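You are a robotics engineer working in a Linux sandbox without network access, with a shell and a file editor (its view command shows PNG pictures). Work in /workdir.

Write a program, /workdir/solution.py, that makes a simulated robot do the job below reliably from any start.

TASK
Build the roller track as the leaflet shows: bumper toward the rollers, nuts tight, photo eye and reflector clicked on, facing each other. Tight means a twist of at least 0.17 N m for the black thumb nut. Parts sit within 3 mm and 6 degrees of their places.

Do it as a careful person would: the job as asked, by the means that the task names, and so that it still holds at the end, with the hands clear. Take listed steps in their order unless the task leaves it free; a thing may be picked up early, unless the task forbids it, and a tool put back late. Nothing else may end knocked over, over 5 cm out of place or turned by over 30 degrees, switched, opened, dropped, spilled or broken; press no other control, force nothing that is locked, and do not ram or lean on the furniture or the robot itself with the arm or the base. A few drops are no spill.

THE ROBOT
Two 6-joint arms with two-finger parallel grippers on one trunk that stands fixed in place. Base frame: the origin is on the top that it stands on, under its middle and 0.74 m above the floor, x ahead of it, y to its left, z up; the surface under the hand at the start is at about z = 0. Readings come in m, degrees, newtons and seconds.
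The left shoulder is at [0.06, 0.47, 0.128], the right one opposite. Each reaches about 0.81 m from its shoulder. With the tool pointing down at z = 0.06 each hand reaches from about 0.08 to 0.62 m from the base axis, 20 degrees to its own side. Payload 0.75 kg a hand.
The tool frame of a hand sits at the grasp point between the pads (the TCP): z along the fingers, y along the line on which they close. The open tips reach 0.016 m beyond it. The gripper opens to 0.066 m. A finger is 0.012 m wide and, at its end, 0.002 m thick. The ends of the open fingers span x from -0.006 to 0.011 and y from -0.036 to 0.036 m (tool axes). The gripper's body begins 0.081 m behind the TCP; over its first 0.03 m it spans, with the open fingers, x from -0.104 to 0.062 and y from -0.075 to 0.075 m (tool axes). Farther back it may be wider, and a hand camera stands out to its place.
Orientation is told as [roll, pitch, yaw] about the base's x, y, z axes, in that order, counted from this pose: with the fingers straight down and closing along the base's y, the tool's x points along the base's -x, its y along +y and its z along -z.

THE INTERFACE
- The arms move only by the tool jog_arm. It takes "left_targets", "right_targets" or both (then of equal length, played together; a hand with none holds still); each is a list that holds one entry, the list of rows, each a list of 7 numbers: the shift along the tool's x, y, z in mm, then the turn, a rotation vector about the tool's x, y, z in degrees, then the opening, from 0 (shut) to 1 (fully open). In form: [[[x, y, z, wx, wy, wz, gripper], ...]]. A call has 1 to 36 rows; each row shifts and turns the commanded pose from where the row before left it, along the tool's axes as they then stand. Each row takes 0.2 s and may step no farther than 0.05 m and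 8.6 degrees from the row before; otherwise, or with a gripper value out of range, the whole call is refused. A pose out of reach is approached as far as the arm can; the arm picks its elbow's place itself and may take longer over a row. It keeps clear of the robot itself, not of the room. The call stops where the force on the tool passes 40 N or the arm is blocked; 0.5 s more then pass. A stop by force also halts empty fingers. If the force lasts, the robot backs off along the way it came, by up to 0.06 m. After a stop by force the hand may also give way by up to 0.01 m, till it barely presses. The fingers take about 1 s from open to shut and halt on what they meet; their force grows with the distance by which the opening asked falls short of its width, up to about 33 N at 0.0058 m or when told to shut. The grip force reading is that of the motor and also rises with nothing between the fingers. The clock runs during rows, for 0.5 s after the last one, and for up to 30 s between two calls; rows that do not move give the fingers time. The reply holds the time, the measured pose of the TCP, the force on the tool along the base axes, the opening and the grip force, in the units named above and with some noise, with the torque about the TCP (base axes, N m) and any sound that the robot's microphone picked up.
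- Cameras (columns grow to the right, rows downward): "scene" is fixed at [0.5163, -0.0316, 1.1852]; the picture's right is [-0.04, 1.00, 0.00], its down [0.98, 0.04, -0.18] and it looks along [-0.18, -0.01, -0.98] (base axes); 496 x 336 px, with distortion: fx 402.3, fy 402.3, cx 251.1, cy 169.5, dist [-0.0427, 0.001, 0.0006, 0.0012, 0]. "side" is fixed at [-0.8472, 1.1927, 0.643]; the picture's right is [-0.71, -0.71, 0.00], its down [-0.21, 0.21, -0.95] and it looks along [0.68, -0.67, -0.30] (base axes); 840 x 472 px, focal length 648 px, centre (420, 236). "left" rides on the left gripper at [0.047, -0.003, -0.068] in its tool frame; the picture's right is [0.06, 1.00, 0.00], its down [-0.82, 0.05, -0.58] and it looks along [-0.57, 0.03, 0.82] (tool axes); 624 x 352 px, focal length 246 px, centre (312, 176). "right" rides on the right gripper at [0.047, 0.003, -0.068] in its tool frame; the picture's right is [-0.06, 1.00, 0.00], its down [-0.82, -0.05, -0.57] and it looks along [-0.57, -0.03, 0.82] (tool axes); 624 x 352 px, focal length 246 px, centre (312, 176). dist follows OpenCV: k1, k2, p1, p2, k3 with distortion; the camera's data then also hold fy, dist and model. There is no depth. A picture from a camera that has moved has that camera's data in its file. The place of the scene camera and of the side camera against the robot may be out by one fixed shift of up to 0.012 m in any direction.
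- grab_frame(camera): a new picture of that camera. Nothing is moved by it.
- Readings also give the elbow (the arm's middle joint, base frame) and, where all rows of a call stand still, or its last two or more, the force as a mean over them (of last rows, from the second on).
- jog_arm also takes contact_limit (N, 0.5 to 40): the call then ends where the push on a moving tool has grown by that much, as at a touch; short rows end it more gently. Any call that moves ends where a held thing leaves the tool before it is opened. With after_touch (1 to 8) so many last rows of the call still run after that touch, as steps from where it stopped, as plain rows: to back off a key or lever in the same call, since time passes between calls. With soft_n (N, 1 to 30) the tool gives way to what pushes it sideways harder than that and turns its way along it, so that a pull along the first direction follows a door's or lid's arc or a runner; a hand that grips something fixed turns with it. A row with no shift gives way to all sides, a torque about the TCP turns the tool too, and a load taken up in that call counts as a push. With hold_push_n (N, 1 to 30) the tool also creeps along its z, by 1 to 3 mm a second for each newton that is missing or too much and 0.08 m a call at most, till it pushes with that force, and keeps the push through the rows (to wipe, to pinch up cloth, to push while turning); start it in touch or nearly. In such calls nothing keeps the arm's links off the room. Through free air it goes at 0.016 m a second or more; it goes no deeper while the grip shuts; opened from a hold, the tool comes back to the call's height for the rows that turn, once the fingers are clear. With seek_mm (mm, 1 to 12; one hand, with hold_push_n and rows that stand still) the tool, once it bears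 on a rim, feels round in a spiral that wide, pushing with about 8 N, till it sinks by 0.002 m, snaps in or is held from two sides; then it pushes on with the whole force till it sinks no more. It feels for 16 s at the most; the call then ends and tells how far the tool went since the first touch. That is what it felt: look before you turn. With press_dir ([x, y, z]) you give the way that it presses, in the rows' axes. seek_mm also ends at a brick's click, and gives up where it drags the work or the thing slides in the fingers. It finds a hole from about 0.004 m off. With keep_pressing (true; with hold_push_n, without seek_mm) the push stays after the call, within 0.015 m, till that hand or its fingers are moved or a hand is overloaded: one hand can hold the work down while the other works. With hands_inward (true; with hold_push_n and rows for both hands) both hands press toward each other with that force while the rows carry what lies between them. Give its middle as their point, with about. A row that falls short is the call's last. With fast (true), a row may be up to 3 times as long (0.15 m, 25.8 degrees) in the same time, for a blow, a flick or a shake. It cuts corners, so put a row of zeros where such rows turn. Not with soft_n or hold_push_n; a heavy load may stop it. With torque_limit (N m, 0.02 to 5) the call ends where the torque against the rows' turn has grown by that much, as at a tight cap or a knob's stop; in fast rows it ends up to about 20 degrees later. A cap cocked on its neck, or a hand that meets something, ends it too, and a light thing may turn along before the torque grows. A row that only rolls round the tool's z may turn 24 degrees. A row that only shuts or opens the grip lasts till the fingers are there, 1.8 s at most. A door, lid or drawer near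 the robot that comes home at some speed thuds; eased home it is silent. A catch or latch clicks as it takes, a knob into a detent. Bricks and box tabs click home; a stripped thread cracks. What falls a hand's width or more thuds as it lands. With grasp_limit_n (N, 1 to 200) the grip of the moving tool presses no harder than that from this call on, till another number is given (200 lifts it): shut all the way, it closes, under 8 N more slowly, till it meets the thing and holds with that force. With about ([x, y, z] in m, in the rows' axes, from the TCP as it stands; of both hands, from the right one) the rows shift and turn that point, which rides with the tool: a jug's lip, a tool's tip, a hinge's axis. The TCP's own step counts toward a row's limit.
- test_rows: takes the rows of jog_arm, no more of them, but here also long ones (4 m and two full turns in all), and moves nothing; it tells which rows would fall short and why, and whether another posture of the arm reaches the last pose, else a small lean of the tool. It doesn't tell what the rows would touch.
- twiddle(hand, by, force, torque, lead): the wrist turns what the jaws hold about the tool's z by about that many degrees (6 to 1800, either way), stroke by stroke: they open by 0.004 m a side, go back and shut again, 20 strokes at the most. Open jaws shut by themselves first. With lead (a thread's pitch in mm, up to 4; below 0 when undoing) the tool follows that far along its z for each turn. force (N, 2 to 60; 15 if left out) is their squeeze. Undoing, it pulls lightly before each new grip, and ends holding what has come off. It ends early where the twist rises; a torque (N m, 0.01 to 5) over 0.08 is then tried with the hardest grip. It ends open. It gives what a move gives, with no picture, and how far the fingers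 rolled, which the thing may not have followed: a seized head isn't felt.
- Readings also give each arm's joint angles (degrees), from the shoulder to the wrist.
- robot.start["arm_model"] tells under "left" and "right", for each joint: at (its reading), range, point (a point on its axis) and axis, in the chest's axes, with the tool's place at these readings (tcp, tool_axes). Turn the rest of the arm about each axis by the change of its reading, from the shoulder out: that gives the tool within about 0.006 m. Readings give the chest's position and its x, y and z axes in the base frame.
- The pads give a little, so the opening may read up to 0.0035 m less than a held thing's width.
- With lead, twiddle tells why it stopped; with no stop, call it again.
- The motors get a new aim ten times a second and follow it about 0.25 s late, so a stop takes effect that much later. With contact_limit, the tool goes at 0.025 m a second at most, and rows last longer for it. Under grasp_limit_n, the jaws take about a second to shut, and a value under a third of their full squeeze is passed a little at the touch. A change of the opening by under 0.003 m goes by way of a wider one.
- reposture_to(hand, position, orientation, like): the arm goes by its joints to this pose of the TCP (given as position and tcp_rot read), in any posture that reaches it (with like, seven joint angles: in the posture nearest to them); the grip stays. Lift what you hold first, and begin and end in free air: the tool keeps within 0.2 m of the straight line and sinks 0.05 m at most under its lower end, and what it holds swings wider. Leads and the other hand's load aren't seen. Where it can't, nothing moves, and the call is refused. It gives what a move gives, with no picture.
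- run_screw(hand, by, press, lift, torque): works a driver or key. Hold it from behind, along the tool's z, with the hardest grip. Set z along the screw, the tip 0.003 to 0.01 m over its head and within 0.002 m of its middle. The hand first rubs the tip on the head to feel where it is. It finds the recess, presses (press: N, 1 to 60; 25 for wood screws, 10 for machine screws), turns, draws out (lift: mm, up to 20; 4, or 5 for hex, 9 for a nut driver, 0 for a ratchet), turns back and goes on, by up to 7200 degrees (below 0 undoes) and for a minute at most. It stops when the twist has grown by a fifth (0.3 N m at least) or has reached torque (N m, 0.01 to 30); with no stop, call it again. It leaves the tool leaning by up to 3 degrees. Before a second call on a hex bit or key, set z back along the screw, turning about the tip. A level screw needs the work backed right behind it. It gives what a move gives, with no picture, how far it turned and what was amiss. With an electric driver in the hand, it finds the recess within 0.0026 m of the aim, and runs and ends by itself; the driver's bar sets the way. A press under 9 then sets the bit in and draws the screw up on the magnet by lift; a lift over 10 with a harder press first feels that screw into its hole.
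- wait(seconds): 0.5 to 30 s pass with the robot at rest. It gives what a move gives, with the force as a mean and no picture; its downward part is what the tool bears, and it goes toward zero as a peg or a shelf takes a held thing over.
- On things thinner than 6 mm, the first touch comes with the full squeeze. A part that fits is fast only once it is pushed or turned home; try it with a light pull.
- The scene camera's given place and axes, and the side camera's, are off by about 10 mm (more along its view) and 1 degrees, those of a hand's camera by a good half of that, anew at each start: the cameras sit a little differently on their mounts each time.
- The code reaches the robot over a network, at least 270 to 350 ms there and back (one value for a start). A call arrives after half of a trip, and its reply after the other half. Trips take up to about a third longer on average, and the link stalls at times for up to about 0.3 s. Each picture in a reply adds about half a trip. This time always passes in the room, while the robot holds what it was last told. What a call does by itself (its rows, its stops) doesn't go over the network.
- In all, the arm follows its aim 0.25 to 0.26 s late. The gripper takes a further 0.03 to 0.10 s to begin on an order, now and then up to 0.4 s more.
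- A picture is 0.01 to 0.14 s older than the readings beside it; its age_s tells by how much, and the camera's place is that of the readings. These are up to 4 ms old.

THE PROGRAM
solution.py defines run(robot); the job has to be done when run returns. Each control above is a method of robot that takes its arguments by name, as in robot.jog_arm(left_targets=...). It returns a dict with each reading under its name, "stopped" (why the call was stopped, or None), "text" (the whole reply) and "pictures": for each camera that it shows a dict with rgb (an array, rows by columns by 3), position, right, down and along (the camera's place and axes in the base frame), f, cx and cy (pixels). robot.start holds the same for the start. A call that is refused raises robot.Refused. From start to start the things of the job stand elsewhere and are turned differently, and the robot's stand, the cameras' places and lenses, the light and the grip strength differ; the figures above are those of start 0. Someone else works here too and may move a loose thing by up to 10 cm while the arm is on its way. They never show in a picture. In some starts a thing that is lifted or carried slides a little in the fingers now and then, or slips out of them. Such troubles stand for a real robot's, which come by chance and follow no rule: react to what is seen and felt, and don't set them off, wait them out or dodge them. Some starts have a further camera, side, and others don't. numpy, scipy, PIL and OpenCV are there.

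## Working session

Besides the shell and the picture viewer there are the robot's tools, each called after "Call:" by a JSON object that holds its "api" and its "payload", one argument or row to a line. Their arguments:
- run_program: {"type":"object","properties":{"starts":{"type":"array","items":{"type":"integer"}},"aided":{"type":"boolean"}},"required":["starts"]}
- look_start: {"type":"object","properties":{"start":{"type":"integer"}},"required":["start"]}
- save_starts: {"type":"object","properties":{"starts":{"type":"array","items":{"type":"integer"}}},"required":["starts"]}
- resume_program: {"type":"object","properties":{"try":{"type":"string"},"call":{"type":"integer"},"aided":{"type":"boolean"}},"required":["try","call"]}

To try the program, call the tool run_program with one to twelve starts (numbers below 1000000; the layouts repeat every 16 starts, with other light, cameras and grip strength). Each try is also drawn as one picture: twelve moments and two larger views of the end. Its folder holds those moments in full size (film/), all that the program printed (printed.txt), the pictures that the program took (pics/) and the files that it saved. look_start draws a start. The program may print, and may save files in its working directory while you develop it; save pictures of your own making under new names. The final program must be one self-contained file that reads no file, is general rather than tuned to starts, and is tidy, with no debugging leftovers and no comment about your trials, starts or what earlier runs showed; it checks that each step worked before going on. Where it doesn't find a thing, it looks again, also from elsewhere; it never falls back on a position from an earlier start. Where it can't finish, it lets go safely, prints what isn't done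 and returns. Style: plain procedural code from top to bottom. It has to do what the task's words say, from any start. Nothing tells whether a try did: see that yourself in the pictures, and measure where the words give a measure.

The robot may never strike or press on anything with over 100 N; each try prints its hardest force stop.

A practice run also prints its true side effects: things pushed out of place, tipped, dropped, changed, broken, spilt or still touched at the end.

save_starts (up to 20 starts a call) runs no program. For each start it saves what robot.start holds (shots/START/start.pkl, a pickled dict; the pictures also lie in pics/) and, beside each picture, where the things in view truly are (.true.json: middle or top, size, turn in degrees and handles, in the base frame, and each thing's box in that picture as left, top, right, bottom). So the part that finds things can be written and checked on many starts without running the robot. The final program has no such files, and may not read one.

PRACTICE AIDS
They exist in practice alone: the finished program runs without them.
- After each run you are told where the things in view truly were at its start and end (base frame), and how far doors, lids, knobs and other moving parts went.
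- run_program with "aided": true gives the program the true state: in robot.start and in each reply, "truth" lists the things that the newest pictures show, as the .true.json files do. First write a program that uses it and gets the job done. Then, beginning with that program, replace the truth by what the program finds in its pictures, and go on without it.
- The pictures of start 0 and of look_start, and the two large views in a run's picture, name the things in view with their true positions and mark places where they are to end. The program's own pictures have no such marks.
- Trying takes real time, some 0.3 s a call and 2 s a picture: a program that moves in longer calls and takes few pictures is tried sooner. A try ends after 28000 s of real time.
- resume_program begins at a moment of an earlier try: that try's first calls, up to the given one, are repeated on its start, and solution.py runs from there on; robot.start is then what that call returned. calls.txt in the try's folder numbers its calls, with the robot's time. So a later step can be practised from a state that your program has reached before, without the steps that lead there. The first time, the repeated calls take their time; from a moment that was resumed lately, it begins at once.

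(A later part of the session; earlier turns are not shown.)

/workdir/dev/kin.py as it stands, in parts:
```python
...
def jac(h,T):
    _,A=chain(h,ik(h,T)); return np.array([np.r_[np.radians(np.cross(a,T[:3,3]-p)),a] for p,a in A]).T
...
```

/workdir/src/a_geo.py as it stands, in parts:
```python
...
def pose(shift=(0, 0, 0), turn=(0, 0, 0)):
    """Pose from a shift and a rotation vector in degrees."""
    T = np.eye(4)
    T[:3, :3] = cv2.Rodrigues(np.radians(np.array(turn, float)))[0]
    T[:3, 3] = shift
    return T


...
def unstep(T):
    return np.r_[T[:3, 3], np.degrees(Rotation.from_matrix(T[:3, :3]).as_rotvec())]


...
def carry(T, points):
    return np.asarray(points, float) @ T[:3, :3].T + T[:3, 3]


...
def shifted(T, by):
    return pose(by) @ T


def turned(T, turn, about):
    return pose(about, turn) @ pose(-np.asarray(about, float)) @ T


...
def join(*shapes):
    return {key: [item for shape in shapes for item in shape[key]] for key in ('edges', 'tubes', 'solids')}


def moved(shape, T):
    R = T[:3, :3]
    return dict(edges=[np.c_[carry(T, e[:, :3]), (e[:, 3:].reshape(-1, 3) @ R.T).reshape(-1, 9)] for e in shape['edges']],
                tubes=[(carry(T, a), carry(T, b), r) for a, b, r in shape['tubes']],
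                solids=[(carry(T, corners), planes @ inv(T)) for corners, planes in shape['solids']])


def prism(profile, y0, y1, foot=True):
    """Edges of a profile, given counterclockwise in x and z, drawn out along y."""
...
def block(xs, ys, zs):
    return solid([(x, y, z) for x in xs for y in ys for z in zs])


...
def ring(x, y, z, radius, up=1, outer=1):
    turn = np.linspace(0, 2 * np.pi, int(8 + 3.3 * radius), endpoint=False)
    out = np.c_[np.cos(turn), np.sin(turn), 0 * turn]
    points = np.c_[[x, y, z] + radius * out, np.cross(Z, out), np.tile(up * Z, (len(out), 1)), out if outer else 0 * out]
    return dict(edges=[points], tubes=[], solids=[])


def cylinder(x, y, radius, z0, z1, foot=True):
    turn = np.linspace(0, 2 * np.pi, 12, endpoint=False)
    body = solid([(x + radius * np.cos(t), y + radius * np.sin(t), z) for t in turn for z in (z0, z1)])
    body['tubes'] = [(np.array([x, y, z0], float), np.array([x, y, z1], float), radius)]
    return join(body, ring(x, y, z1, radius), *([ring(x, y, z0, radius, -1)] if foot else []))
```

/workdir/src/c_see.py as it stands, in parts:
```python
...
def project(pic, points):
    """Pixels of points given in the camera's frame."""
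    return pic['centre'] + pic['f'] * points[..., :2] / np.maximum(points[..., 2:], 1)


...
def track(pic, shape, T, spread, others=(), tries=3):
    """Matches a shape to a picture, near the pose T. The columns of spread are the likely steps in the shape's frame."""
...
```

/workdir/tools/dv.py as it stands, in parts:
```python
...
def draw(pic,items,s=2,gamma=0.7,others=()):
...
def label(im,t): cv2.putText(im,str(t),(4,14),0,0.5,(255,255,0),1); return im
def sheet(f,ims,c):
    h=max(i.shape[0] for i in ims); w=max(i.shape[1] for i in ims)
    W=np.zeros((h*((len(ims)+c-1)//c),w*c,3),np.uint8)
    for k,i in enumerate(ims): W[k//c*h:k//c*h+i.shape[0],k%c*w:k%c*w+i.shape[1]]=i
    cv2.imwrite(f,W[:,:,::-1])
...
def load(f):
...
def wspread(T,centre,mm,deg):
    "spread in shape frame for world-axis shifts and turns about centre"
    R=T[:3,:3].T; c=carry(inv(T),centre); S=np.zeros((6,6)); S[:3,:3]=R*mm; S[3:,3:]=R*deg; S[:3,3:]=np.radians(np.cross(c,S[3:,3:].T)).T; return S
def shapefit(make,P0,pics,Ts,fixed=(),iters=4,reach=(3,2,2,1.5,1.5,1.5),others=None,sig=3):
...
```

```bash
cd /workdir && cat dev/x0.py dev/kin.py dev/kin2.py; cat tools/tr.py tools/sheet.py tools/up.py; python tools/tr.py 0
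```

```text
import numpy as np, time, os, sys, pickle
from scipy.spatial.transform import Rotation as Rot
R0=np.diag([-1.,1,-1])
def rpy(a): return Rot.from_euler('xyz',a,degrees=True).as_matrix()@R0
SH={'left':np.array([.06,.47,.128]),'right':np.array([.06,-.47,.128])}
def ik(h,p,R):
    w=np.array(p)-0.2*R[:,2]-SH[h]; d=np.linalg.norm(w)
    if d>0.6: return None
    a=np.arctan2(w[1],w[0]); r=np.hypot(w[0],w[1])
    bend=np.arccos((d*d-.306**2-.3**2)/(2*.306*.3))
    up=np.arctan2(r,w[2])-np.arctan2(.3*np.sin(bend),.306+.3*np.cos(bend))
    F=Rot.from_euler('ZY',[a,up+bend]).as_matrix()
    q=Rot.from_matrix(F.T@R).as_euler('ZYZ',degrees=True)
    return np.array([np.degrees(a),np.degrees(up)-11.3,np.degrees(bend)+11.3,q[0],q[1],q[2]])
class X:
    def __init__(s,robot):
        s.r=robot; s.st=dict(robot.start); s.cmd={h:s.pose(h) for h in SH}; s.g={h:1.0 for h in SH}; s.log=[]
    def pose(s,h): return np.array(s.st[h+'_position']), rpy(s.st[h+'_tcp_rot'])
    def go(s,h,p,R=None,g=None,step=0.04,quiet=False,still=0,**kw):
        p0,Ra=s.cmd[h]; p=np.array(p,float)
        if R is None: R=Ra
        if g is not None: s.g[h]=g
        rv=Rot.from_matrix(Ra.T@R).as_rotvec()
        n=int(max(np.linalg.norm(p-p0)/step,np.degrees(np.linalg.norm(rv))/8))+1
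        rows=[];Rc=Ra
        for i in range(n):
            rows.append(list(Rc.T@(p-p0)/n*1000)+list(np.degrees(rv)/n)+[s.g[h]]); Rc=Rc@Rot.from_rotvec(rv/n).as_matrix()
        rows+=[[0]*6+[s.g[h]]]*still
        r=s.r.jog_arm(**{h+'_targets':[[[float(x) for x in a] for a in rows]]},**kw)
        s.st.update(r); s.cmd[h]=(p,R)
        q,Q=s.pose(h)
        if not quiet: print(h,'n',n,'t',r['time'],'err',np.round((q-p)*1000,1),np.round(np.degrees(Rot.from_matrix(Q@R.T).as_rotvec()),1),r['stopped'],r[h+'_ft_force'],r[h+'_opening'])
        return r
    def pic(s,c,tag=''):
        r=s.r.grab_frame(camera=c)
        s.log.append(dict(cam=c,tag=tag,pic=r['pictures'][c],st={k:v for k,v in s.st.items() if k not in('pictures','text','truth')},truth=r.get('truth')))
        return r['pictures'][c]
    def save(s): pickle.dump(s.log,open('log.pkl','wb'))
    def view(s,h,t,d,yaw,lean,tag='',roll=0):
        # lean: angle of the line of sight from vertical
        R=rpy([roll,35-lean,yaw]); p=np.array(t)-R@np.array([-.57,0,.82])*(d-0.083)
        q=ik(h,p,R)
        if q is None or abs(q[4])>124 or abs(q[5])>172: print('skip',tag,q); return
        p0=s.cmd[h][0]
        if p0[2]<0.13: s.go(h,[p0[0],p0[1],0.14],quiet=True)
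        s.go(h,[p[0],p[1],max(p[2],0.14)],R,quiet=True,still=2)
        if p[2]<0.14: s.go(h,p,R,still=2,quiet=True)
        print(len(s.log),tag,np.round(q),s.st[h+'_joint angles'],np.round((s.pose(h)[0]-p)*1000,1),s.st['stopped'])
        s.pic(h,tag)
exec(open('/workdir/tools/dv.py').read())
SH={'left':np.array([60,470,128.]),'right':np.array([60,-470,128.])}
def ik(h,T):
    R=T[:3,:3]; w=T[:3,3]-199.8*R[:,2]-SH[h]; d=norm(w)
    a=np.arctan2(w[1],w[0]); r=np.hypot(w[0],w[1]); bend=np.arccos(np.clip((d*d-306**2-300**2)/(2*306*300),-1,1))
    up=np.arctan2(r,w[2])-np.arctan2(300*np.sin(bend),306+300*np.cos(bend))
    q=Rotation.from_matrix(Rotation.from_euler('ZY',[a,up+bend]).as_matrix().T@R).as_euler('ZYZ',degrees=True)
    return np.r_[np.degrees([a,up,bend]),q]
def chain(h,q):
    T=pose(SH[h]); A=[]
    for ax,v,l in zip((Z,Y,Y,Z,Y,Z),q,(0,306,300,0,0,199.8)):
        A.append((T[:3,3].copy(),T[:3,:3]@ax)); T=T@pose(turn=ax*v)@pose((0,0,l))
    return T,A
def jac(h,T):
    _,A=chain(h,ik(h,T)); return np.array([np.r_[np.radians(np.cross(a,T[:3,3]-p)),a] for p,a in A]).T
if __name__=='__main__':
    P=load('runs/003_start0/log.pkl'); p,idx,Ts=pickle.load(open('dev/bed.pkl','rb')); B=pose((335,-7,0),(0,0,9))@pose((-13.5,0,0))
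    A=[];b=[]
    for i,T in zip(idx,Ts):
        if P[i]['cam']!='left': continue
        tool=P[i]['tool']; true=B@inv(T)@tool; e=np.r_[true[:3,3]-tool[:3,3],unstep(true@inv(tool))[3:]]
        A.append(np.c_[jac('left',tool),np.eye(6)[:,:3]]); b.append(e)
    W=np.tile([1,1,1,3,3,3],len(b)); A=np.vstack(A); b=np.concatenate(b)
    x=np.linalg.lstsq(A*W[:,None],b*W,rcond=None)[0]; print(x); print((b-A@x).reshape(-1,6))
exec(open('/workdir/dev/kin.py').read().split("if __name__")[0])
exec(open('/workdir/dev/bed.py').read().split("if __name__")[0].split('\n',2)[2])
p0=pickle.load(open('dev/bed.pkl','rb'))[0]; S=bed(p0)
out=[]
for s in (3,4,13,15):
    P=load(f'runs/004_start{s}/log.pkl'); t=[t for t in json.load(open(f'shots/{s}/pics/000_scene.true.json'))['things'] if 'bed' in t['name']][0]
    B=pose(np.array(t['centre'])*[1000,1000,0],(0,0,t['yaw']))@pose((-13.5,0,0))
    for h in('left','right'):
        Q=[p for p in P if p['cam']==h]; x=np.zeros(9); C=np.diag([1,1,1,3,3,3,10,10,5.])**2
        for rep in range(2):
          res=[]
          for k,p in enumerate(Q):
            tool=p['tool']; A=np.c_[jac(h,tool),np.eye(6)[:,:3]]; e=A@x
            true=shifted(turned(tool,e[3:],tool[:3,3]),e[:3]); T=tool@inv(true)@B
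            if rep==0 and k<2:
                rng=np.random.default_rng(0)
                f=max((track(p,S,turned(T,rng.normal(size=3)*2.5,tool[:3,3]),wspread(T,tool[:3,3],7,2),tries=4) for _ in range(8)),key=lambda f:f['match'])
                f=track(p,S,f['pose'],wspread(T,tool[:3,3],3,1))
            else: f=track(p,S,T,wspread(T,tool[:3,3],3,1),tries=5)
            true=B@inv(f['pose'])@tool; z=np.r_[true[:3,3]-tool[:3,3],unstep(true@inv(tool))[3:]]
            if rep==0:
                K=C@A.T@np.linalg.inv(A@C@A.T+np.diag([1.5,1.5,1.5,.4,.4,.4])**2); x=x+K@(z-e); C=C-K@A@C
            else: out.append(dict(s=s,h=h,tool=tool,z=z,match=f['match'],st=p['st'],told=f['told'],T=f['pose'],B=B)); res.append(np.r_[z-e,f['match']])
        res=np.array(res); print(s,h,x,'rms',res[:,:6].std(0),'max',abs(res[:,:6]).max(0),'match',res[:,6].min(),res[:,6].mean())
pickle.dump(out,open('dev/kin.pkl','wb'))
import json,glob,sys
for s in sys.argv[1:]:
    seen={}
    for f in sorted(glob.glob(f'shots/{s}/pics/*.true.json')):
        for t in json.load(open(f))['things']:
            seen[(t['name'],tuple(t['centre']))]=t
    print('start',s)
    for k,t in sorted(seen.items()): print('  ',{a:b for a,b in t.items() if a!='box'})
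import sys,pickle
from PIL import Image,ImageDraw
# sheet.py log out scale cols idx...
L=pickle.load(open(sys.argv[1],'rb')); s=float(sys.argv[3]); c=int(sys.argv[4]); idx=[int(a) for a in sys.argv[5:]]
w,h=int(624*s),int(352*s)
W=Image.new('RGB',(w*c,h*((len(idx)+c-1)//c)))
for k,i in enumerate(idx):
    im=Image.fromarray(L[i]['pic']['rgb']).resize((w,h),Image.BICUBIC); ImageDraw.Draw(im).text((4,4),f"{i} {L[i]['tag']}",fill=(255,255,0))
    W.paste(im,((k%c)*w,(k//c)*h))
W.save(sys.argv[2])
import sys
from PIL import Image
# up.py in out scale [l t r b]
im=Image.open(sys.argv[1]).convert('RGB'); s=float(sys.argv[3])
if len(sys.argv)>4: im=im.crop(tuple(int(a) for a in sys.argv[4:8]))
im.resize((int(im.width*s),int(im.height*s)),Image.BICUBIC).save(sys.argv[2])
start 0
   {'name': 'black thumb nut', 'centre': [0.207, -0.469, 0.007], 'size': [0.024, 0.024, 0.013], 'yaw': 162.0, 'tilt': 0, 'foot_top_z': [0.0, 0.013]}
   {'name': 'black thumb nut', 'centre': [0.321, -0.222, 0.015], 'size': [0.024, 0.024, 0.013], 'yaw': -150.0, 'tilt': 0, 'foot_top_z': [0.008, 0.021]}
   {'name': 'orange brake roller', 'centre': [0.074, -0.285, 0.01], 'size': [0.02, 0.138, 0.02], 'yaw': 172.0, 'tilt': 0, 'foot_top_z': [0.0, 0.02]}
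   {'name': 'orange brake roller', 'centre': [0.411, -0.171, 0.014], 'size': [0.02, 0.138, 0.02], 'yaw': 178.0, 'tilt': 99, 'foot_top_z': [-0.003, 0.031]}
   {'name': 'roller track bed', 'centre': [0.335, -0.007, 0.033], 'size': [0.327, 0.22, 0.066], 'yaw': 9.0, 'tilt': 0, 'foot_top_z': [0.0, 0.066]}
   {'name': 'steel roller', 'centre': [0.201, -0.189, 0.01], 'size': [0.02, 0.138, 0.02], 'yaw': 85.0, 'tilt': 0, 'foot_top_z': [0.0, 0.02]}
   {'name': 'steel roller', 'centre': [0.275, -0.299, 0.018], 'size': [0.02, 0.138, 0.02], 'yaw': -110.0, 'tilt': 11, 'foot_top_z': [0.006, 0.03]}
   {'name': 'steel roller', 'centre': [0.371, -0.294, 0.018], 'size': [0.02, 0.138, 0.02], 'yaw': 0.0, 'tilt': 5, 'foot_top_z': [0.007, 0.029]}
   {'name': 'steel roller', 'centre': [0.446, -0.519, 0.01], 'size': [0.02, 0.138, 0.02], 'yaw': -173.0, 'tilt': 0, 'foot_top_z': [0.0, 0.02]}
   {'name': 'steel roller', 'centre': [0.56, -0.332, 0.01], 'size': [0.02, 0.138, 0.02], 'yaw': -57.0, 'tilt': 101, 'foot_top_z': [-0.002, 0.023]}
   {'name': 'steel roller', 'centre': [0.573, -0.467, 0.01], 'size': [0.02, 0.138, 0.02], 'yaw': 151.0, 'tilt': 0, 'foot_top_z': [0.0, 0.02]}
   {'name': 'teal guide rail', 'centre': [0.36, 0.348, 0.014], 'size': [0.285, 0.014, 0.012], 'yaw': 0.0, 'tilt': 0, 'foot_top_z': [0.008, 0.02]}
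   {'name': 'teal guide rail', 'centre': [0.36, 0.393, 0.014], 'size': [0.285, 0.014, 0.012], 'yaw': 0.0, 'tilt': 0, 'foot_top_z': [0.008, 0.02]}
   {'name': 'white bearing strip', 'centre': [0.426, 0.314, 0.018], 'size': [0.285, 0.014, 0.02], 'yaw': 178.0, 'tilt': 0, 'foot_top_z': [0.008, 0.028]}
   {'name': 'white bearing strip', 'centre': [0.458, 0.251, 0.018], 'size': [0.285, 0.014, 0.02], 'yaw': 0.0, 'tilt': 0, 'foot_top_z': [0.008, 0.028]}
   {'name': 'yellow end stop', 'centre': [0.426, 0.208, 0.034], 'size': [0.012, 0.136, 0.052], 'yaw': -90.0, 'tilt': 0, 'foot_top_z': [0.008, 0.06]}
```

View /workdir/start0/pics/000_scene.png

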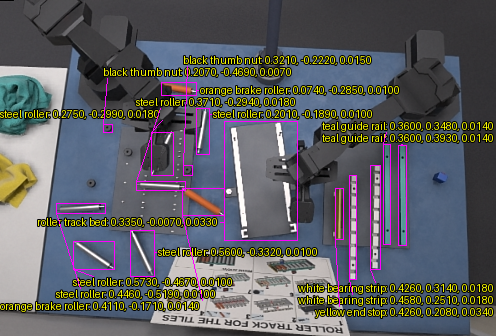

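```bash
cd /workdir && python tools/sheet.py runs/003_start0/log.pkl v/a.png 1 3 11 12 13 14 15 16 17 18 19 && python tools/sheet.py runs/003_start0/log.pkl v/b.png 1 3 20 21 22 23 28 29 30 31 3; python -c "
import pickle; print(pickle.load(open('dev/bed.pkl','rb'))[0])"; cat shots/0/pics/000_scene.true.json | head -c 1500
```

```text
{'x0': np.float64(-150.05760791671725), 'x1': np.float64(176.58943405004683), 'w': np.float64(75.34690040939262), 't': np.float64(9.366244503504161), 'ry': np.float64(64.91627533194723), 'rw': np.float64(7.102100699568836), 'rz': np.float64(18.126835737864145), 'rx': np.float64(142.36264948819198), 'rx0': np.float64(-142.35500222266324), 'tx': np.float64(42.143315472375455), 'tw': np.float64(14.050872667417137), 'ty': np.float64(108.92156718190489), 'tt': np.float64(9.032925870339541), 'py': np.float64(97.14296550627951), 'pz': np.float64(36.688975769078205), 'pr': np.float64(7.0166887158984), 'pinz': np.float64(45.53375607961627), 'pinr': np.float64(3.753117987237715), 'sx0': np.float64(151.02485676766725), 'sx1': np.float64(172.8217972493643), 'sy0': np.float64(58.93923807465981), 'sy1': np.float64(74.79644041898042), 'sz': np.float64(41.9871097171429), 'g0': np.float64(158.2846253484104), 'g1': np.float64(165.41756667876743), 'gy': np.float64(68.73096735652638), 'hx': 105, 'hz': 66, 'hr': np.float64(2.665384685616714), 'z0': np.float64(0.32879159677840214)}
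{"time_s": 0.0, "things": [{"name": "roller track bed", "centre": [0.335, -0.007, 0.033], "size": [0.327, 0.22, 0.066], "yaw": 9.0, "tilt": 0, "foot_top_z": [0.0, 0.066], "box": [224, 121, 297, 240]}, {"name": "white bearing strip", "centre": [0.426, 0.314, 0.018], "size": [0.285, 0.014, 0.02], "yaw": 178.0, "tilt": 0, "foot_top_z": [0.008, 0.028], "box": [370, 165, 380, 269]}, {"name": "teal guide rail", "centre": [0.36, 0.393, 0.014], "size": [0.285, 0.014, 0.012], "yaw": 0.0, "tilt": 0, "foot_top_z": [0.008, 0.02], "box": [398, 145, 406, 245]}, {"name": "white bearing strip", "centre": [0.458, 0.251, 0.018], "size": [0.285, 0.014, 0.02], "yaw": 0.0, "tilt": 0, "foot_top_z": [0.008, 0.028], "box": [349, 175, 356, 279]}, {"name": "teal guide rail", "centre": [0.36, 0.348, 0.014], "size": [0.285, 0.014, 0.012], "yaw": 0.0, "tilt": 0, "foot_top_z": [0.008, 0.02], "box": [383, 144, 390, 244]}, {"name": "steel roller", "centre": [0.275, -0.299, 0.018], "size": [0.02, 0.138, 0.02], "yaw": -110.0, "tilt": 11, "foot_top_z": [0.006, 0.03], "box": [151, 132, 173, 175]}, {"name": "steel roller", "centre": [0.201, -0.189, 0.01], "size": [0.02, 0.138, 0.02], "yaw": 85.0, "tilt": 0, "foot_top_z": [0.0, 0.02], "box": [196, 108, 209, 154]}, {"name": "steel roller", "centre": [0.573, -0.467, 0.01], "size": [0.02, 0.138, 0.02], "yaw": 151.0, "tilt": 0, "foot_top_z": [0.0, 0.02], "box": [73, 241, 114, 269]}, {"name": "steel roller", "centre": [0.371, -0.294, 0.018], "size": [0.02, 0.138, 0.02
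```

View /workdir/v/a.png

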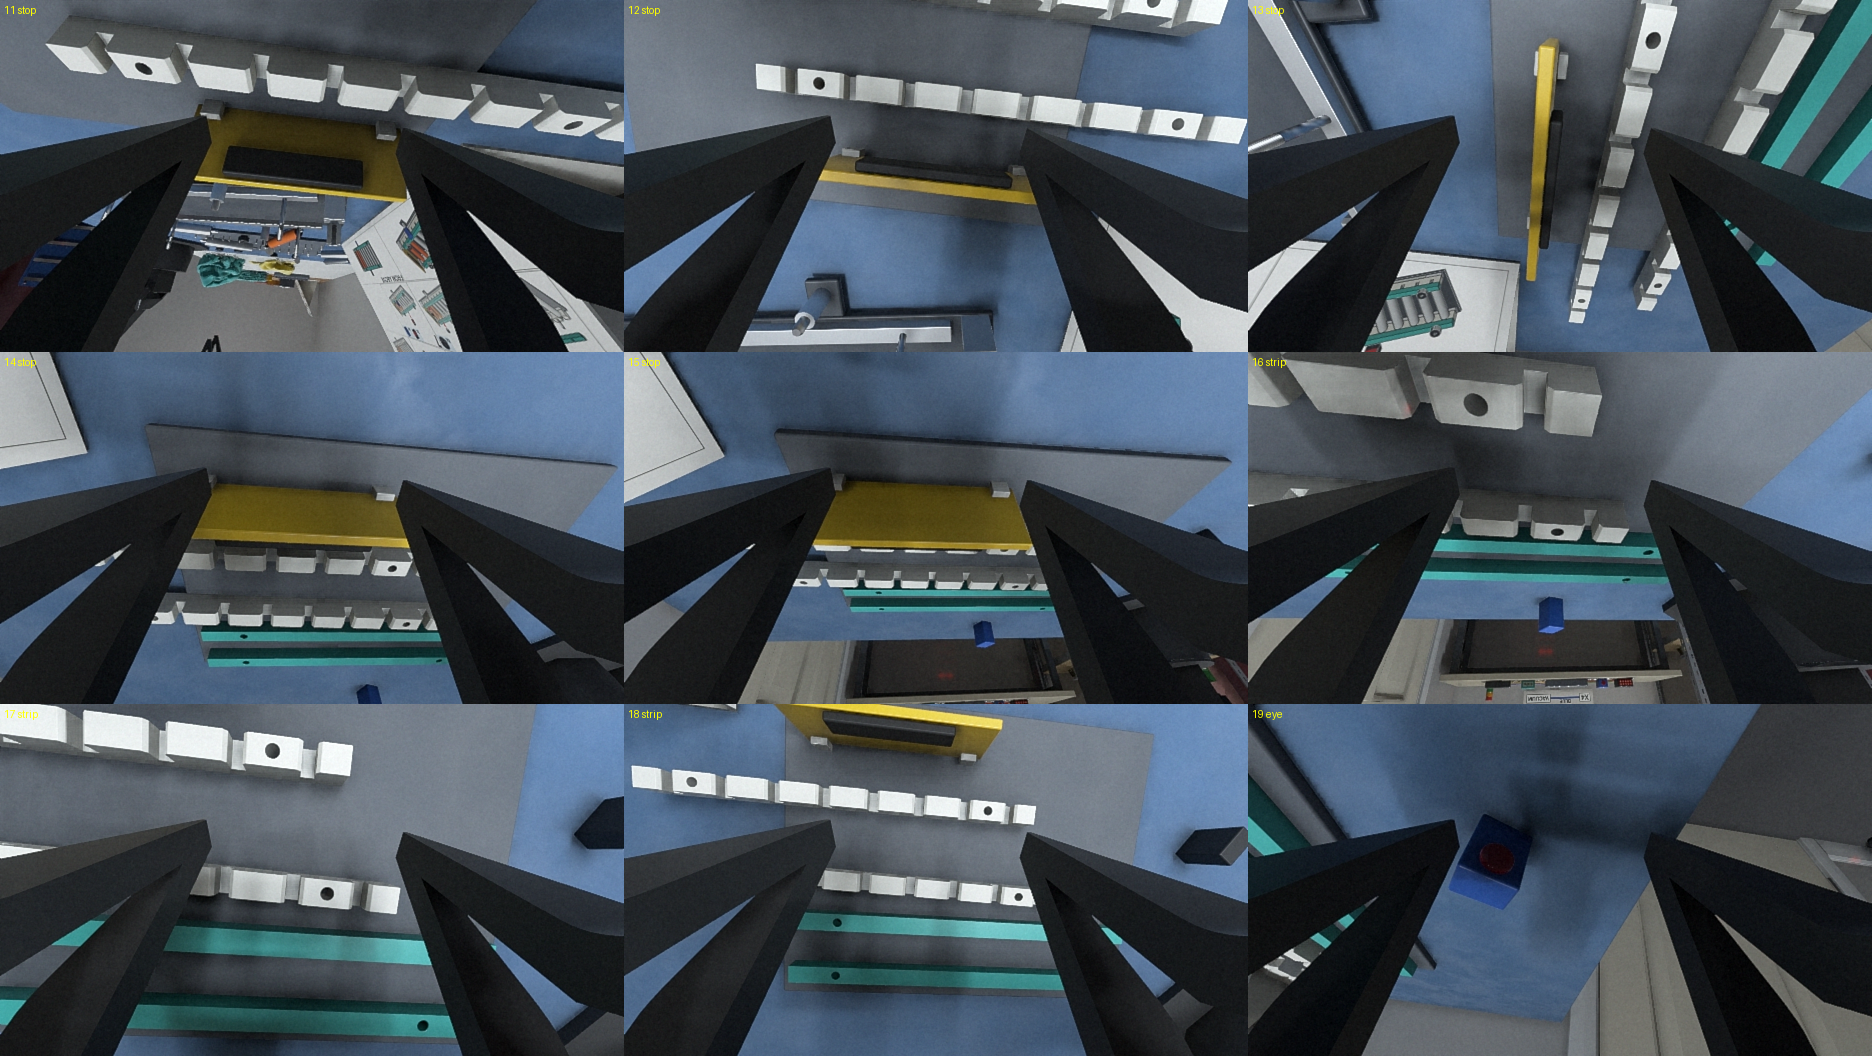

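View /workdir/v/b.png

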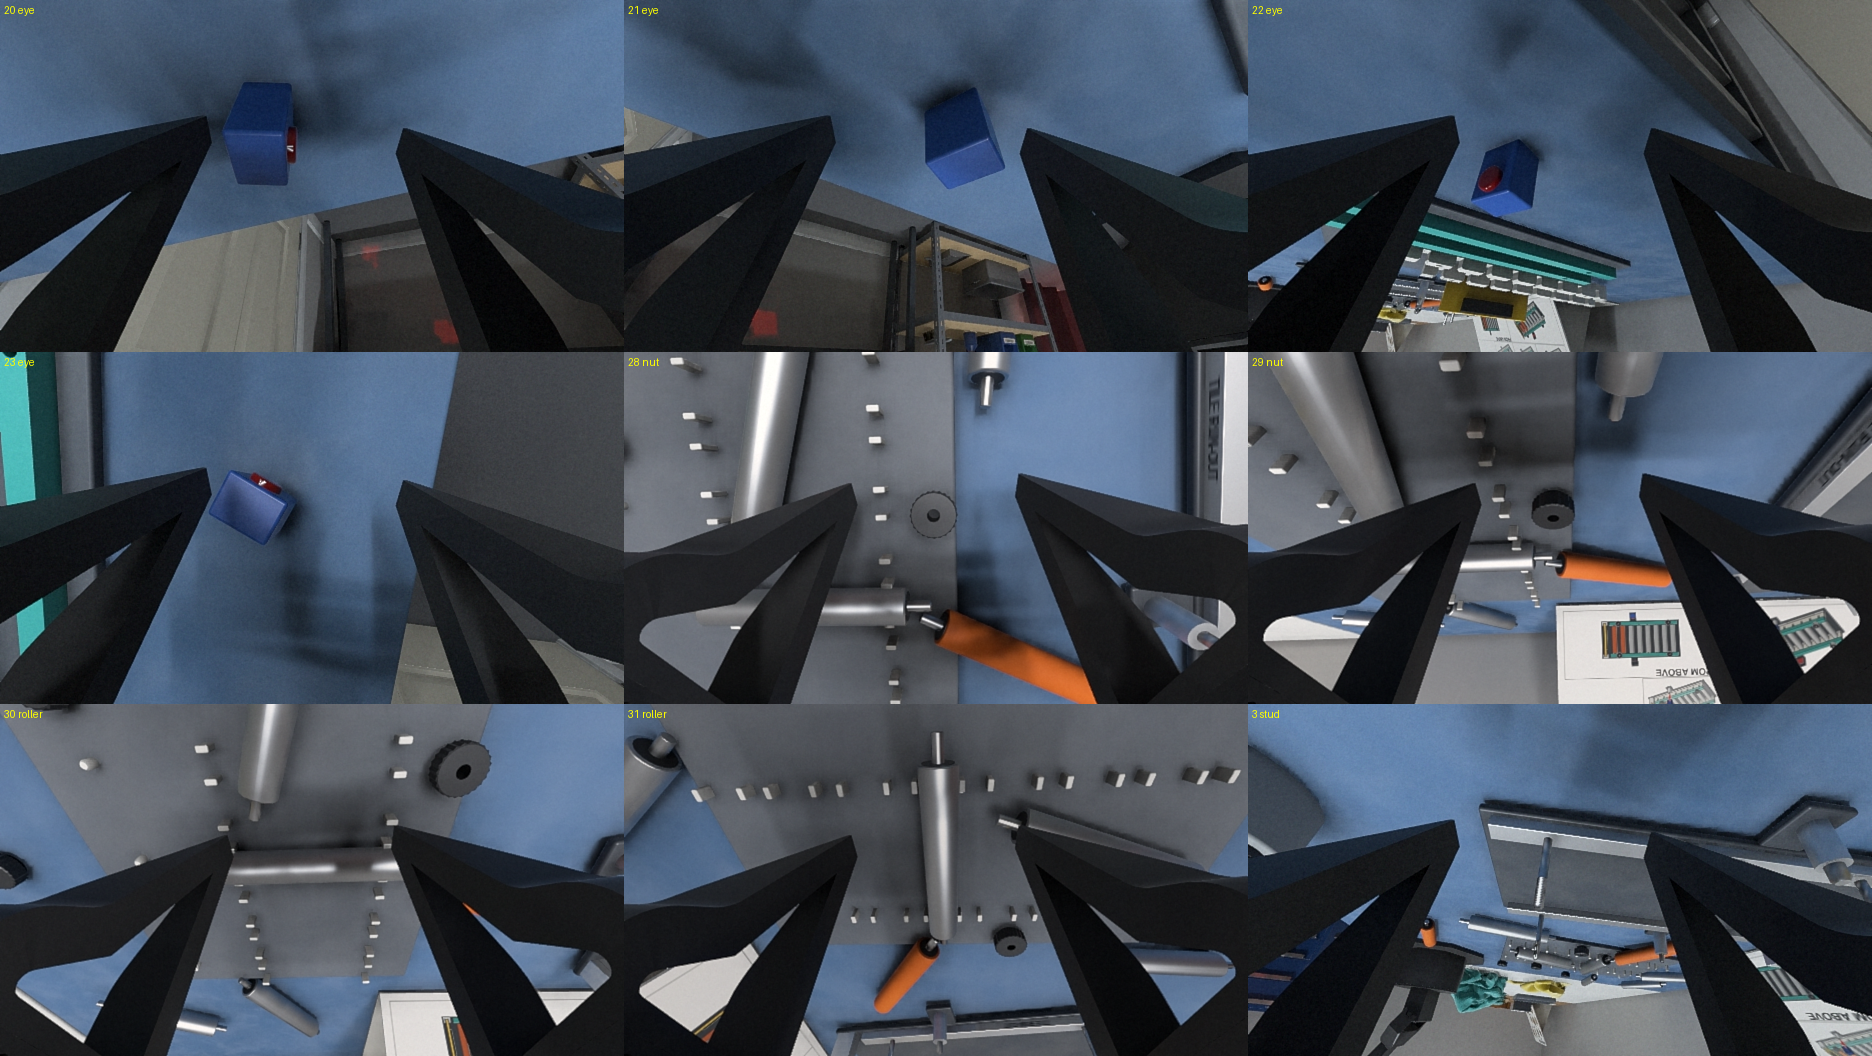

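```bash
cd /workdir && cat > dev/parts.py <<'EOF'
exec(open('/workdir/dev/kin.py').read().split("if __name__")[0])
P=load('runs/003_start0/log.pkl'); p,idx,Ts=pickle.load(open('dev/bed.pkl','rb')); B=pose((335,-7,0),(0,0,9))@pose((-13.5,0,0))
for h in ('left','right'):
    x=np.zeros(9); C=np.diag([1,.5,.5,3,2,2,6,4,1.5])**2
    for i,T in zip(idx,Ts):
        if P[i]['cam']!=h: continue
        tool=P[i]['tool']; true=B@inv(T)@tool; z=np.r_[true[:3,3]-tool[:3,3],unstep(true@inv(tool))[3:]]
        A=np.c_[jac(h,tool),np.eye(6)[:,:3]]; K=C@A.T@np.linalg.inv(A@C@A.T+np.diag([.7,.7,.7,.2,.2,.2])**2); x=x+K@(z-A@x); C=C-K@A@C
    print(h,x)
    for q in P:
        if q['cam']==h:
            tool=q['tool']; e=np.c_[jac(h,tool),np.eye(6)[:,:3]]@x; q['pose']=shifted(turned(tool,e[3:],tool[:3,3]),e[:3])@q['mount']
def G(p): globals().update({'_'+k:v for k,v in p.items()})
def strip(p):
    G(p); prof=[(-_l,0),(_l,0),(_l,_h)]
    for k in range(8):
        x=(3.5-k)*_pitch
        prof+=[(x+_nw+_cw,_h),(x+_nw,_h-_ch),(x+_nw,_nz),(x-_nw,_nz),(x-_nw,_h-_ch),(x-_nw-_cw,_h)]
    prof+=[(-_l,_h)]
    o=[prism(prof,-_w,_w),block((-_l,_l),(-_w,_w),(0,_nz))]
    xs=[-_l]+[(k-3.5)*_pitch+s*_nw for k in range(8) for s in(-1,1)]+[_l]
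    o+=[block((a,b),(-_w,_w),(_nz,_h-_ch)) for a,b in zip(xs[::2],xs[1::2])]
    o+=[block((a+_cw,b-_cw),(-_w,_w),(_nz,_h)) for a,b in zip(xs[::2],xs[1::2])]
    o+=[ring(s*_hx,0,_h,_hr,1,0) for s in(-1,1)]
    return join(*o)
def rail(p):
    G(p); return join(box((-_l,_l),(-_w,_w),(0,_h)),*[ring(s*_hx,0,_h,_hr,1,0) for s in(-1,1)])
def roller(p):
    G(p); return moved(join(cylinder(0,0,_r,-_l,_l),cylinder(0,0,_pr,_l,_pl,False),moved(cylinder(0,0,_pr,_l,_pl,False),pose(turn=(180,0,0)))),pose(turn=(0,90,0)))
def stop(p):
    G(p); return join(box((-_l,_l),(-_t,_t),(0,_h)),box((-_bl,_bl),(_t,_bt),(_b0,_b1)))
def nut(p):
    G(p); return join(cylinder(0,0,_r,0,_h),ring(0,0,_h,_hr,1,0))
def eye(p):
    G(p); return join(box((-_a,_a),(-_b,_b),(0,_h)),moved(cylinder(0,0,_r,_a,_d),pose((0,0,_z),(0,90,0))))
def fit(make,P0,cases,fixed=(),sp=(3,1),zoom=1,name='a',cols=3,iters=6):
    S=make(P0); Ts=[]
    for i,T in cases:
        f=track(P[i],S,T,wspread(T,T[:3,3],*sp),tries=6); Ts.append(f['pose']); print(i,round(f['match'],2),unstep(inv(T)@f['pose']))
    p,Ts=shapefit(make,P0,[P[i] for i,_ in cases],Ts,fixed=fixed,iters=iters)
    for (i,T0),T in zip(cases,Ts): print(i,T[:3,3],unstep(inv(T0)@T))
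    S=make(p); ims=[]
    for (i,_),T in zip(cases,Ts):
        im=draw(P[i],[(S,T)],zoom)
        if zoom>1:
            c=project(P[i],carry(inv(P[i]['pose']),T[:3,3]+[0,0,8]))*zoom; u=int(np.clip(c[0]-312,0,im.shape[1]-624)); v=int(np.clip(c[1]-200,0,im.shape[0]-400)); im=im[v:v+400,u:u+624].copy()
        ims.append(label(im,i))
    sheet(f'v/{name}.png',ims,cols); return p,Ts
EOF
cat > /tmp/t.py <<'EOF'
exec(open('/workdir/dev/parts.py').read())
S1=pose((458,251,8)); S2=pose((426,314,8),(0,0,178))
fit(strip,dict(l=142.5,w=7,h=20,pitch=35,nw=3.5,cw=2,ch=3,nz=10,hx=105,hr=3.5),[(11,S1),(12,S1),(13,S1),(16,S1),(17,S1),(17,S2),(18,S1),(16,S2),(14,S2)],fixed=('hx',),zoom=1)
fit(rail,dict(l=142.5,w=7,h=12,hx=105,hr=3.5),[(17,pose((360,393,8))),(18,pose((360,348,8))),(18,pose((360,393,8)))],fixed=('hx',),name='b')
EOF
python /tmp/t.py
```

```text
left mount [ 5.58 -2.96 -6.    0.06  0.4   0.32] 0.9037994485393137
right mount [-1.42 -0.42  6.7  -0.37  0.26 -0.15] 0.8618697468336084
left [ 0.56  0.06 -0.45 -3.79  2.51  0.1  10.94  6.66 -0.99]
right [ 0.19 -0.   -0.07 -1.11 -0.32  0.16 -3.63  2.35  0.06]
11 0.54 [ 2.86 -0.88  1.71 -0.36 -0.33 -0.64]
12 0.65 [ 1.37 -1.12  1.01  0.05  0.06 -0.85]
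13 0.62 [ 1.4  -0.85  1.15  0.28  0.21 -0.77]
16 0.62 [ 1.32 -1.    0.4   0.19  0.15 -0.7 ]
17 0.6 [ 1.85 -1.99  0.95 -0.51  0.28 -0.92]
17 0.68 [-2.51  1.32  1.03  0.18 -0.15 -0.03]
18 0.59 [ 1.51 -2.06  1.71 -0.19 -0.02 -0.91]
16 0.47 [-1.69  0.93  0.59 -0.47 -0.21  0.09]
14 0.57 [-2.02  1.64  0.96 -0.74 -0.19 -0.16]
l=142.59(0.11) w=7.04(0.02) h=20.08(0.13) pitch=35.03(0.02) nw=3.68(0.03) cw=1.71(0.05) ch=2.12(0.07) nz=8.87(0.12) hr=3.32(0.04) [0.67 0.71 0.65 0.7  0.69 0.71 0.61 0.57 0.6 ]
11 [460.85 250.02   9.59] [ 2.85 -0.98  1.59 -0.52 -0.3  -0.68]
12 [459.5  250.14   8.63] [ 1.5  -0.86  0.63  0.74 -0.01 -0.86]
13 [459.45 250.32   8.74] [ 1.45 -0.68  0.74  0.52  0.17 -0.79]
16 [459.44 249.96   8.33] [ 1.44 -1.04  0.33  0.22  0.11 -0.74]
17 [460.06 249.08   9.44] [ 2.06 -1.92  1.44 -0.75 -0.09 -0.82]
17 [428.6  312.57   9.43] [-2.65  1.33  1.43  0.13  0.17 -0.06]
18 [459.67 248.77   9.37] [ 1.67 -2.23  1.37 -0.56  0.01 -0.91]
16 [427.68 313.16   8.46] [-1.71  0.78  0.46 -0.8  -0.16  0.04]
14 [427.97 313.17   8.51] [-2.    0.76  0.51 -2.02 -0.22 -0.11]
17 0.88 [ 2.79 -0.08  0.17  0.63  0.06 -0.53]
18 0.89 [ 2.51 -0.9   1.17  0.83  0.11 -0.56]
18 0.87 [ 2.95 -0.97  1.02  0.68  0.04 -0.6 ]
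l=142.34(2.12) w=6.98(0.44) h=12.40(1.41) hr=3.25(0.22) [0.9  0.91 0.88]
17 [362.49 393.73   7.  ] [ 2.49  0.73 -1.    1.78  0.08 -0.52]
18 [362.27 346.89  10.39] [ 2.27 -1.11  2.39  2.32  0.51 -0.44]
18 [363.24 392.56   8.21] [ 3.24 -0.44  0.21  2.25 -0.07 -0.65]
```

View /workdir/v/a.png

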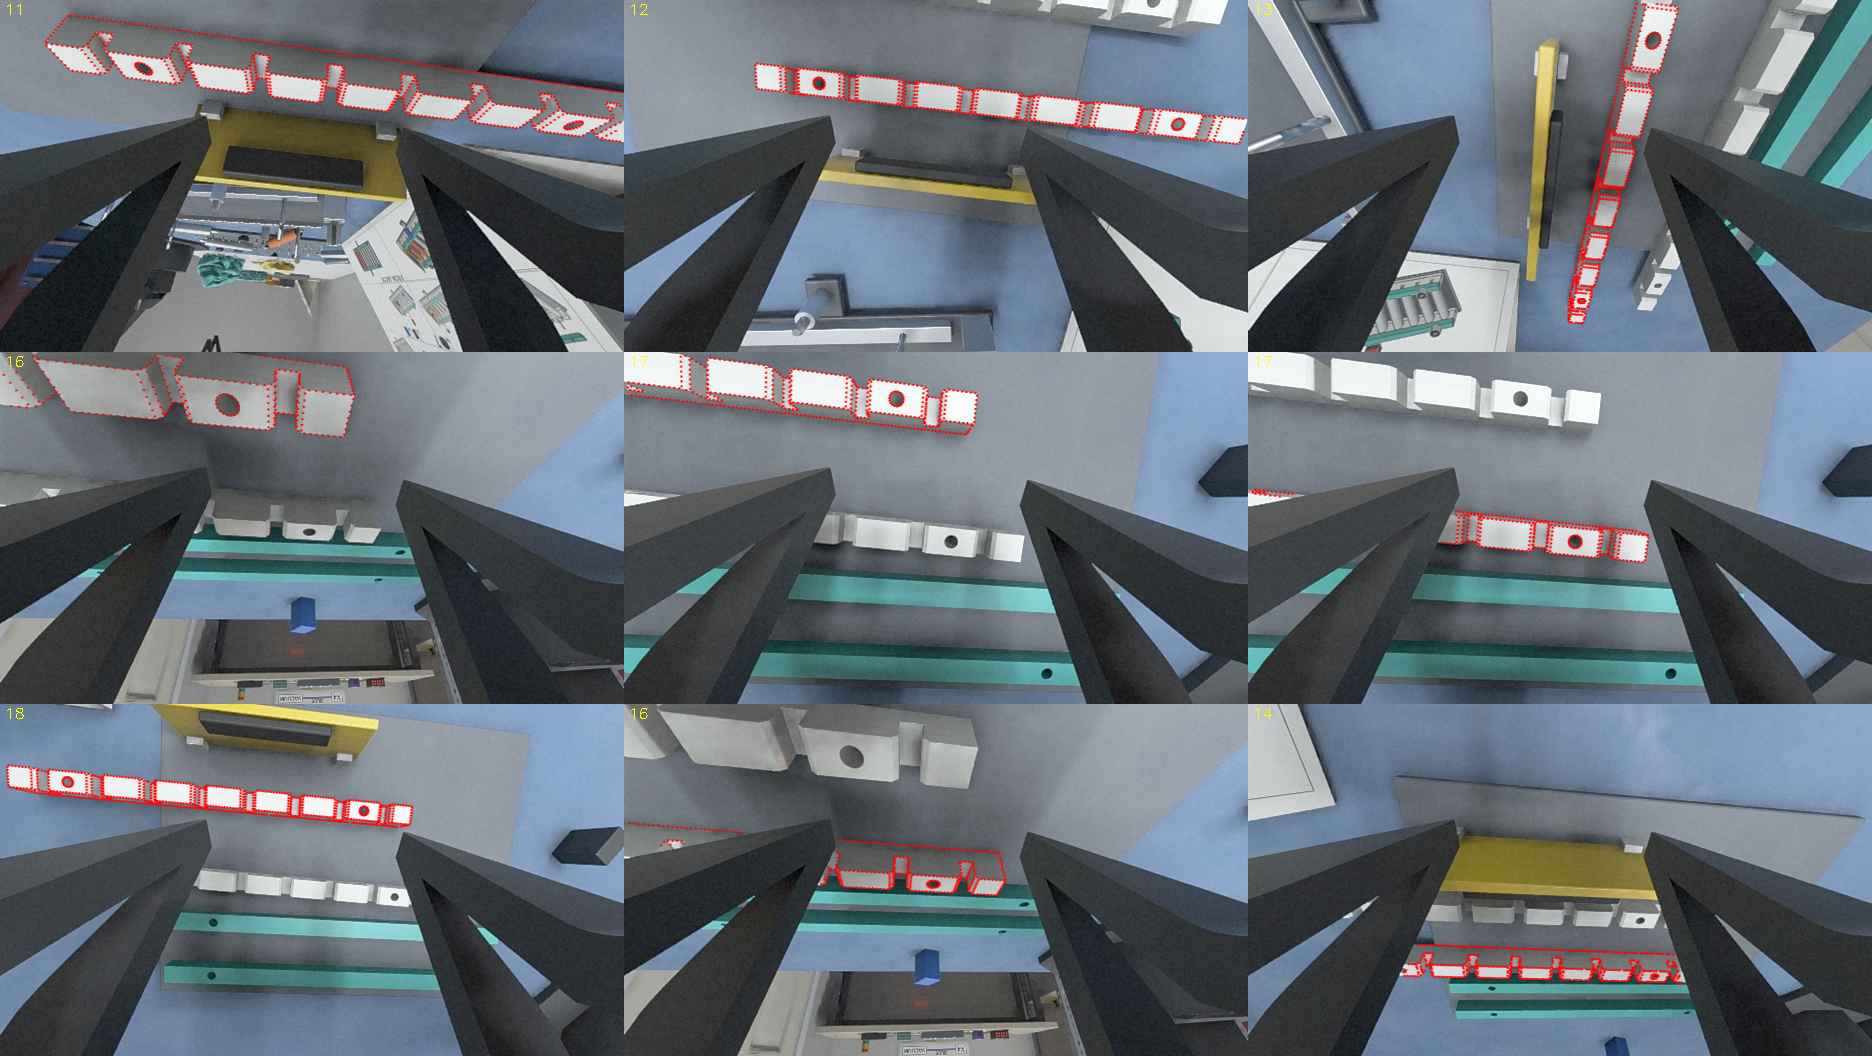

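```bash
cd /workdir && cat > /tmp/t.py <<'EOF'
exec(open('/workdir/dev/parts.py').read())
E=pose((427,204,8))
fit(stop,dict(l=68,t=3,h=52,bl=40,bt=9,b0=28,b1=46),[(11,E),(12,E),(13,E),(14,E),(15,E),(18,E)],fixed=('l',),name='a')
R1=pose((371,-294,18),(0,0,90))
fit(roller,dict(r=10,l=54,pr=3,pl=69),[(28,R1),(29,R1),(30,R1),(31,R1),(28,pose((411,-171,14),(0,0,60))),(28,pose((201,-189,10),(0,0,175)))],fixed=('r',),name='b',sp=(4,4))
N=pose((321,-222,8))
fit(nut,dict(r=12,h=13,hr=3),[(28,N),(29,N),(30,N),(31,N)],fixed=('r',),name='c',zoom=5,cols=2,sp=(3,.3))
EOF
python /tmp/t.py
```

```text
left mount [ 5.58 -2.96 -6.    0.06  0.4   0.32] 0.9037994485393137
right mount [-1.42 -0.42  6.7  -0.37  0.26 -0.15] 0.8618697468336084
left [ 0.56  0.06 -0.45 -3.79  2.51  0.1  10.94  6.66 -0.99]
right [ 0.19 -0.   -0.07 -1.11 -0.32  0.16 -3.63  2.35  0.06]
11 0.53 [ 1.45 -1.3   0.87 -0.23 -0.16 -0.44]
12 0.55 [-0.   -1.52 -2.91 -1.04 -0.3  -0.51]
13 0.69 [ 0.25  0.15  0.44 -0.35  0.16 -0.51]
14 0.67 [ 0.05  0.74 -0.79 -0.01  0.31 -0.46]
15 0.77 [-0.8   1.34 -0.75  0.35  0.19 -0.56]
18 0.55 [ 0.42 -2.01 -0.65 -0.43 -0.16 -0.53]
t=2.97(0.04) h=53.04(0.62) bl=39.48(0.19) bt=9.07(0.13) b0=30.22(0.65) b1=47.80(0.63) [0.61 0.56 0.75 0.67 0.79 0.51]
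11 [428.52 202.28   8.66] [ 1.52 -1.72  0.66 -3.16 -0.17 -0.69]
12 [427.68 202.35   4.68] [ 0.68 -1.65 -3.32 -1.38 -1.72 -0.16]
13 [426.95 203.16   7.91] [-0.05 -0.84 -0.09 -1.49  0.46 -0.51]
14 [426.41 205.24   6.09] [-0.59  1.24 -1.91  0.46  0.3  -0.48]
15 [425.06 206.99   5.22] [-1.94  2.99 -2.78  0.72 -0.07 -0.86]
18 [427.37 201.83   6.94] [ 0.37 -2.17 -1.06 -0.95 -0.25 -0.47]
28 0.64 [ 1.55  1.26 -0.66 -0.01  0.16 -0.93]
29 0.61 [ 0.33  2.15 -2.81  0.02  0.1  -0.86]
30 0.73 [ 0.    1.   -0.8  -0.   -0.52 -0.53]
31 0.41 [-0.6   1.   -0.2   0.   -2.76 -0.77]
28 0.67 [-1.55 -0.85 -2.4   0.    3.19  1.26]
28 0.34 [-1.73  2.36  1.44  0.01 -0.58  1.02]
l=55.06(1.04) pr=2.93(0.11) pl=70.01(1.08) [0.54 0.54 0.75 0.44 0.65 0.34]
28 [ 369.46 -293.51   17.72] [ 0.49  1.54 -0.28 -0.01  0.6  -1.25]
29 [ 369.33 -294.16   14.92] [-0.16  1.67 -3.08  0.01 -0.9   1.02]
30 [ 370.02 -294.     17.16] [ 0.    0.98 -0.84 -0.   -0.63 -0.44]
31 [ 370.   -294.25   17.9 ] [-0.25  1.   -0.1   0.02 -1.05 -0.9 ]
28 [ 411.72 -171.85   11.17] [-0.38 -1.05 -2.83  0.    3.22  1.27]
28 [ 202.05 -191.68   16.28] [-1.28  2.58  6.28  0.04 -3.58  1.04]
28 0.64 [-1.42  0.57  0.24 -0.01 -0.02 -0.  ]
29 0.57 [ 0.49 -0.15 -1.97 -0.01 -0.01  0.  ]
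30 0.49 [-0.47  1.77 -1.97 -0.03  0.01 -0.  ]
31 0.64 [-0.63  1.93 -1.12 -0.05 -0.02  0.  ]
h=13.07(0.51) hr=3.20(0.08) [0.74 0.55 0.53 0.62]
28 [ 319.65 -221.8     8.11] [-1.35  0.2   0.11 -1.62 -0.26 -0.03]
29 [ 322.24 -222.25    5.47] [ 1.24 -0.25 -2.53 -0.42 -0.43 -0.  ]
30 [ 320.76 -220.34    5.42] [-0.24  1.66 -2.58 -2.28 -0.43  0.01]
31 [ 320.03 -218.3     5.33] [-0.97  3.7  -2.67 -0.11 -1.05  0.01]
```

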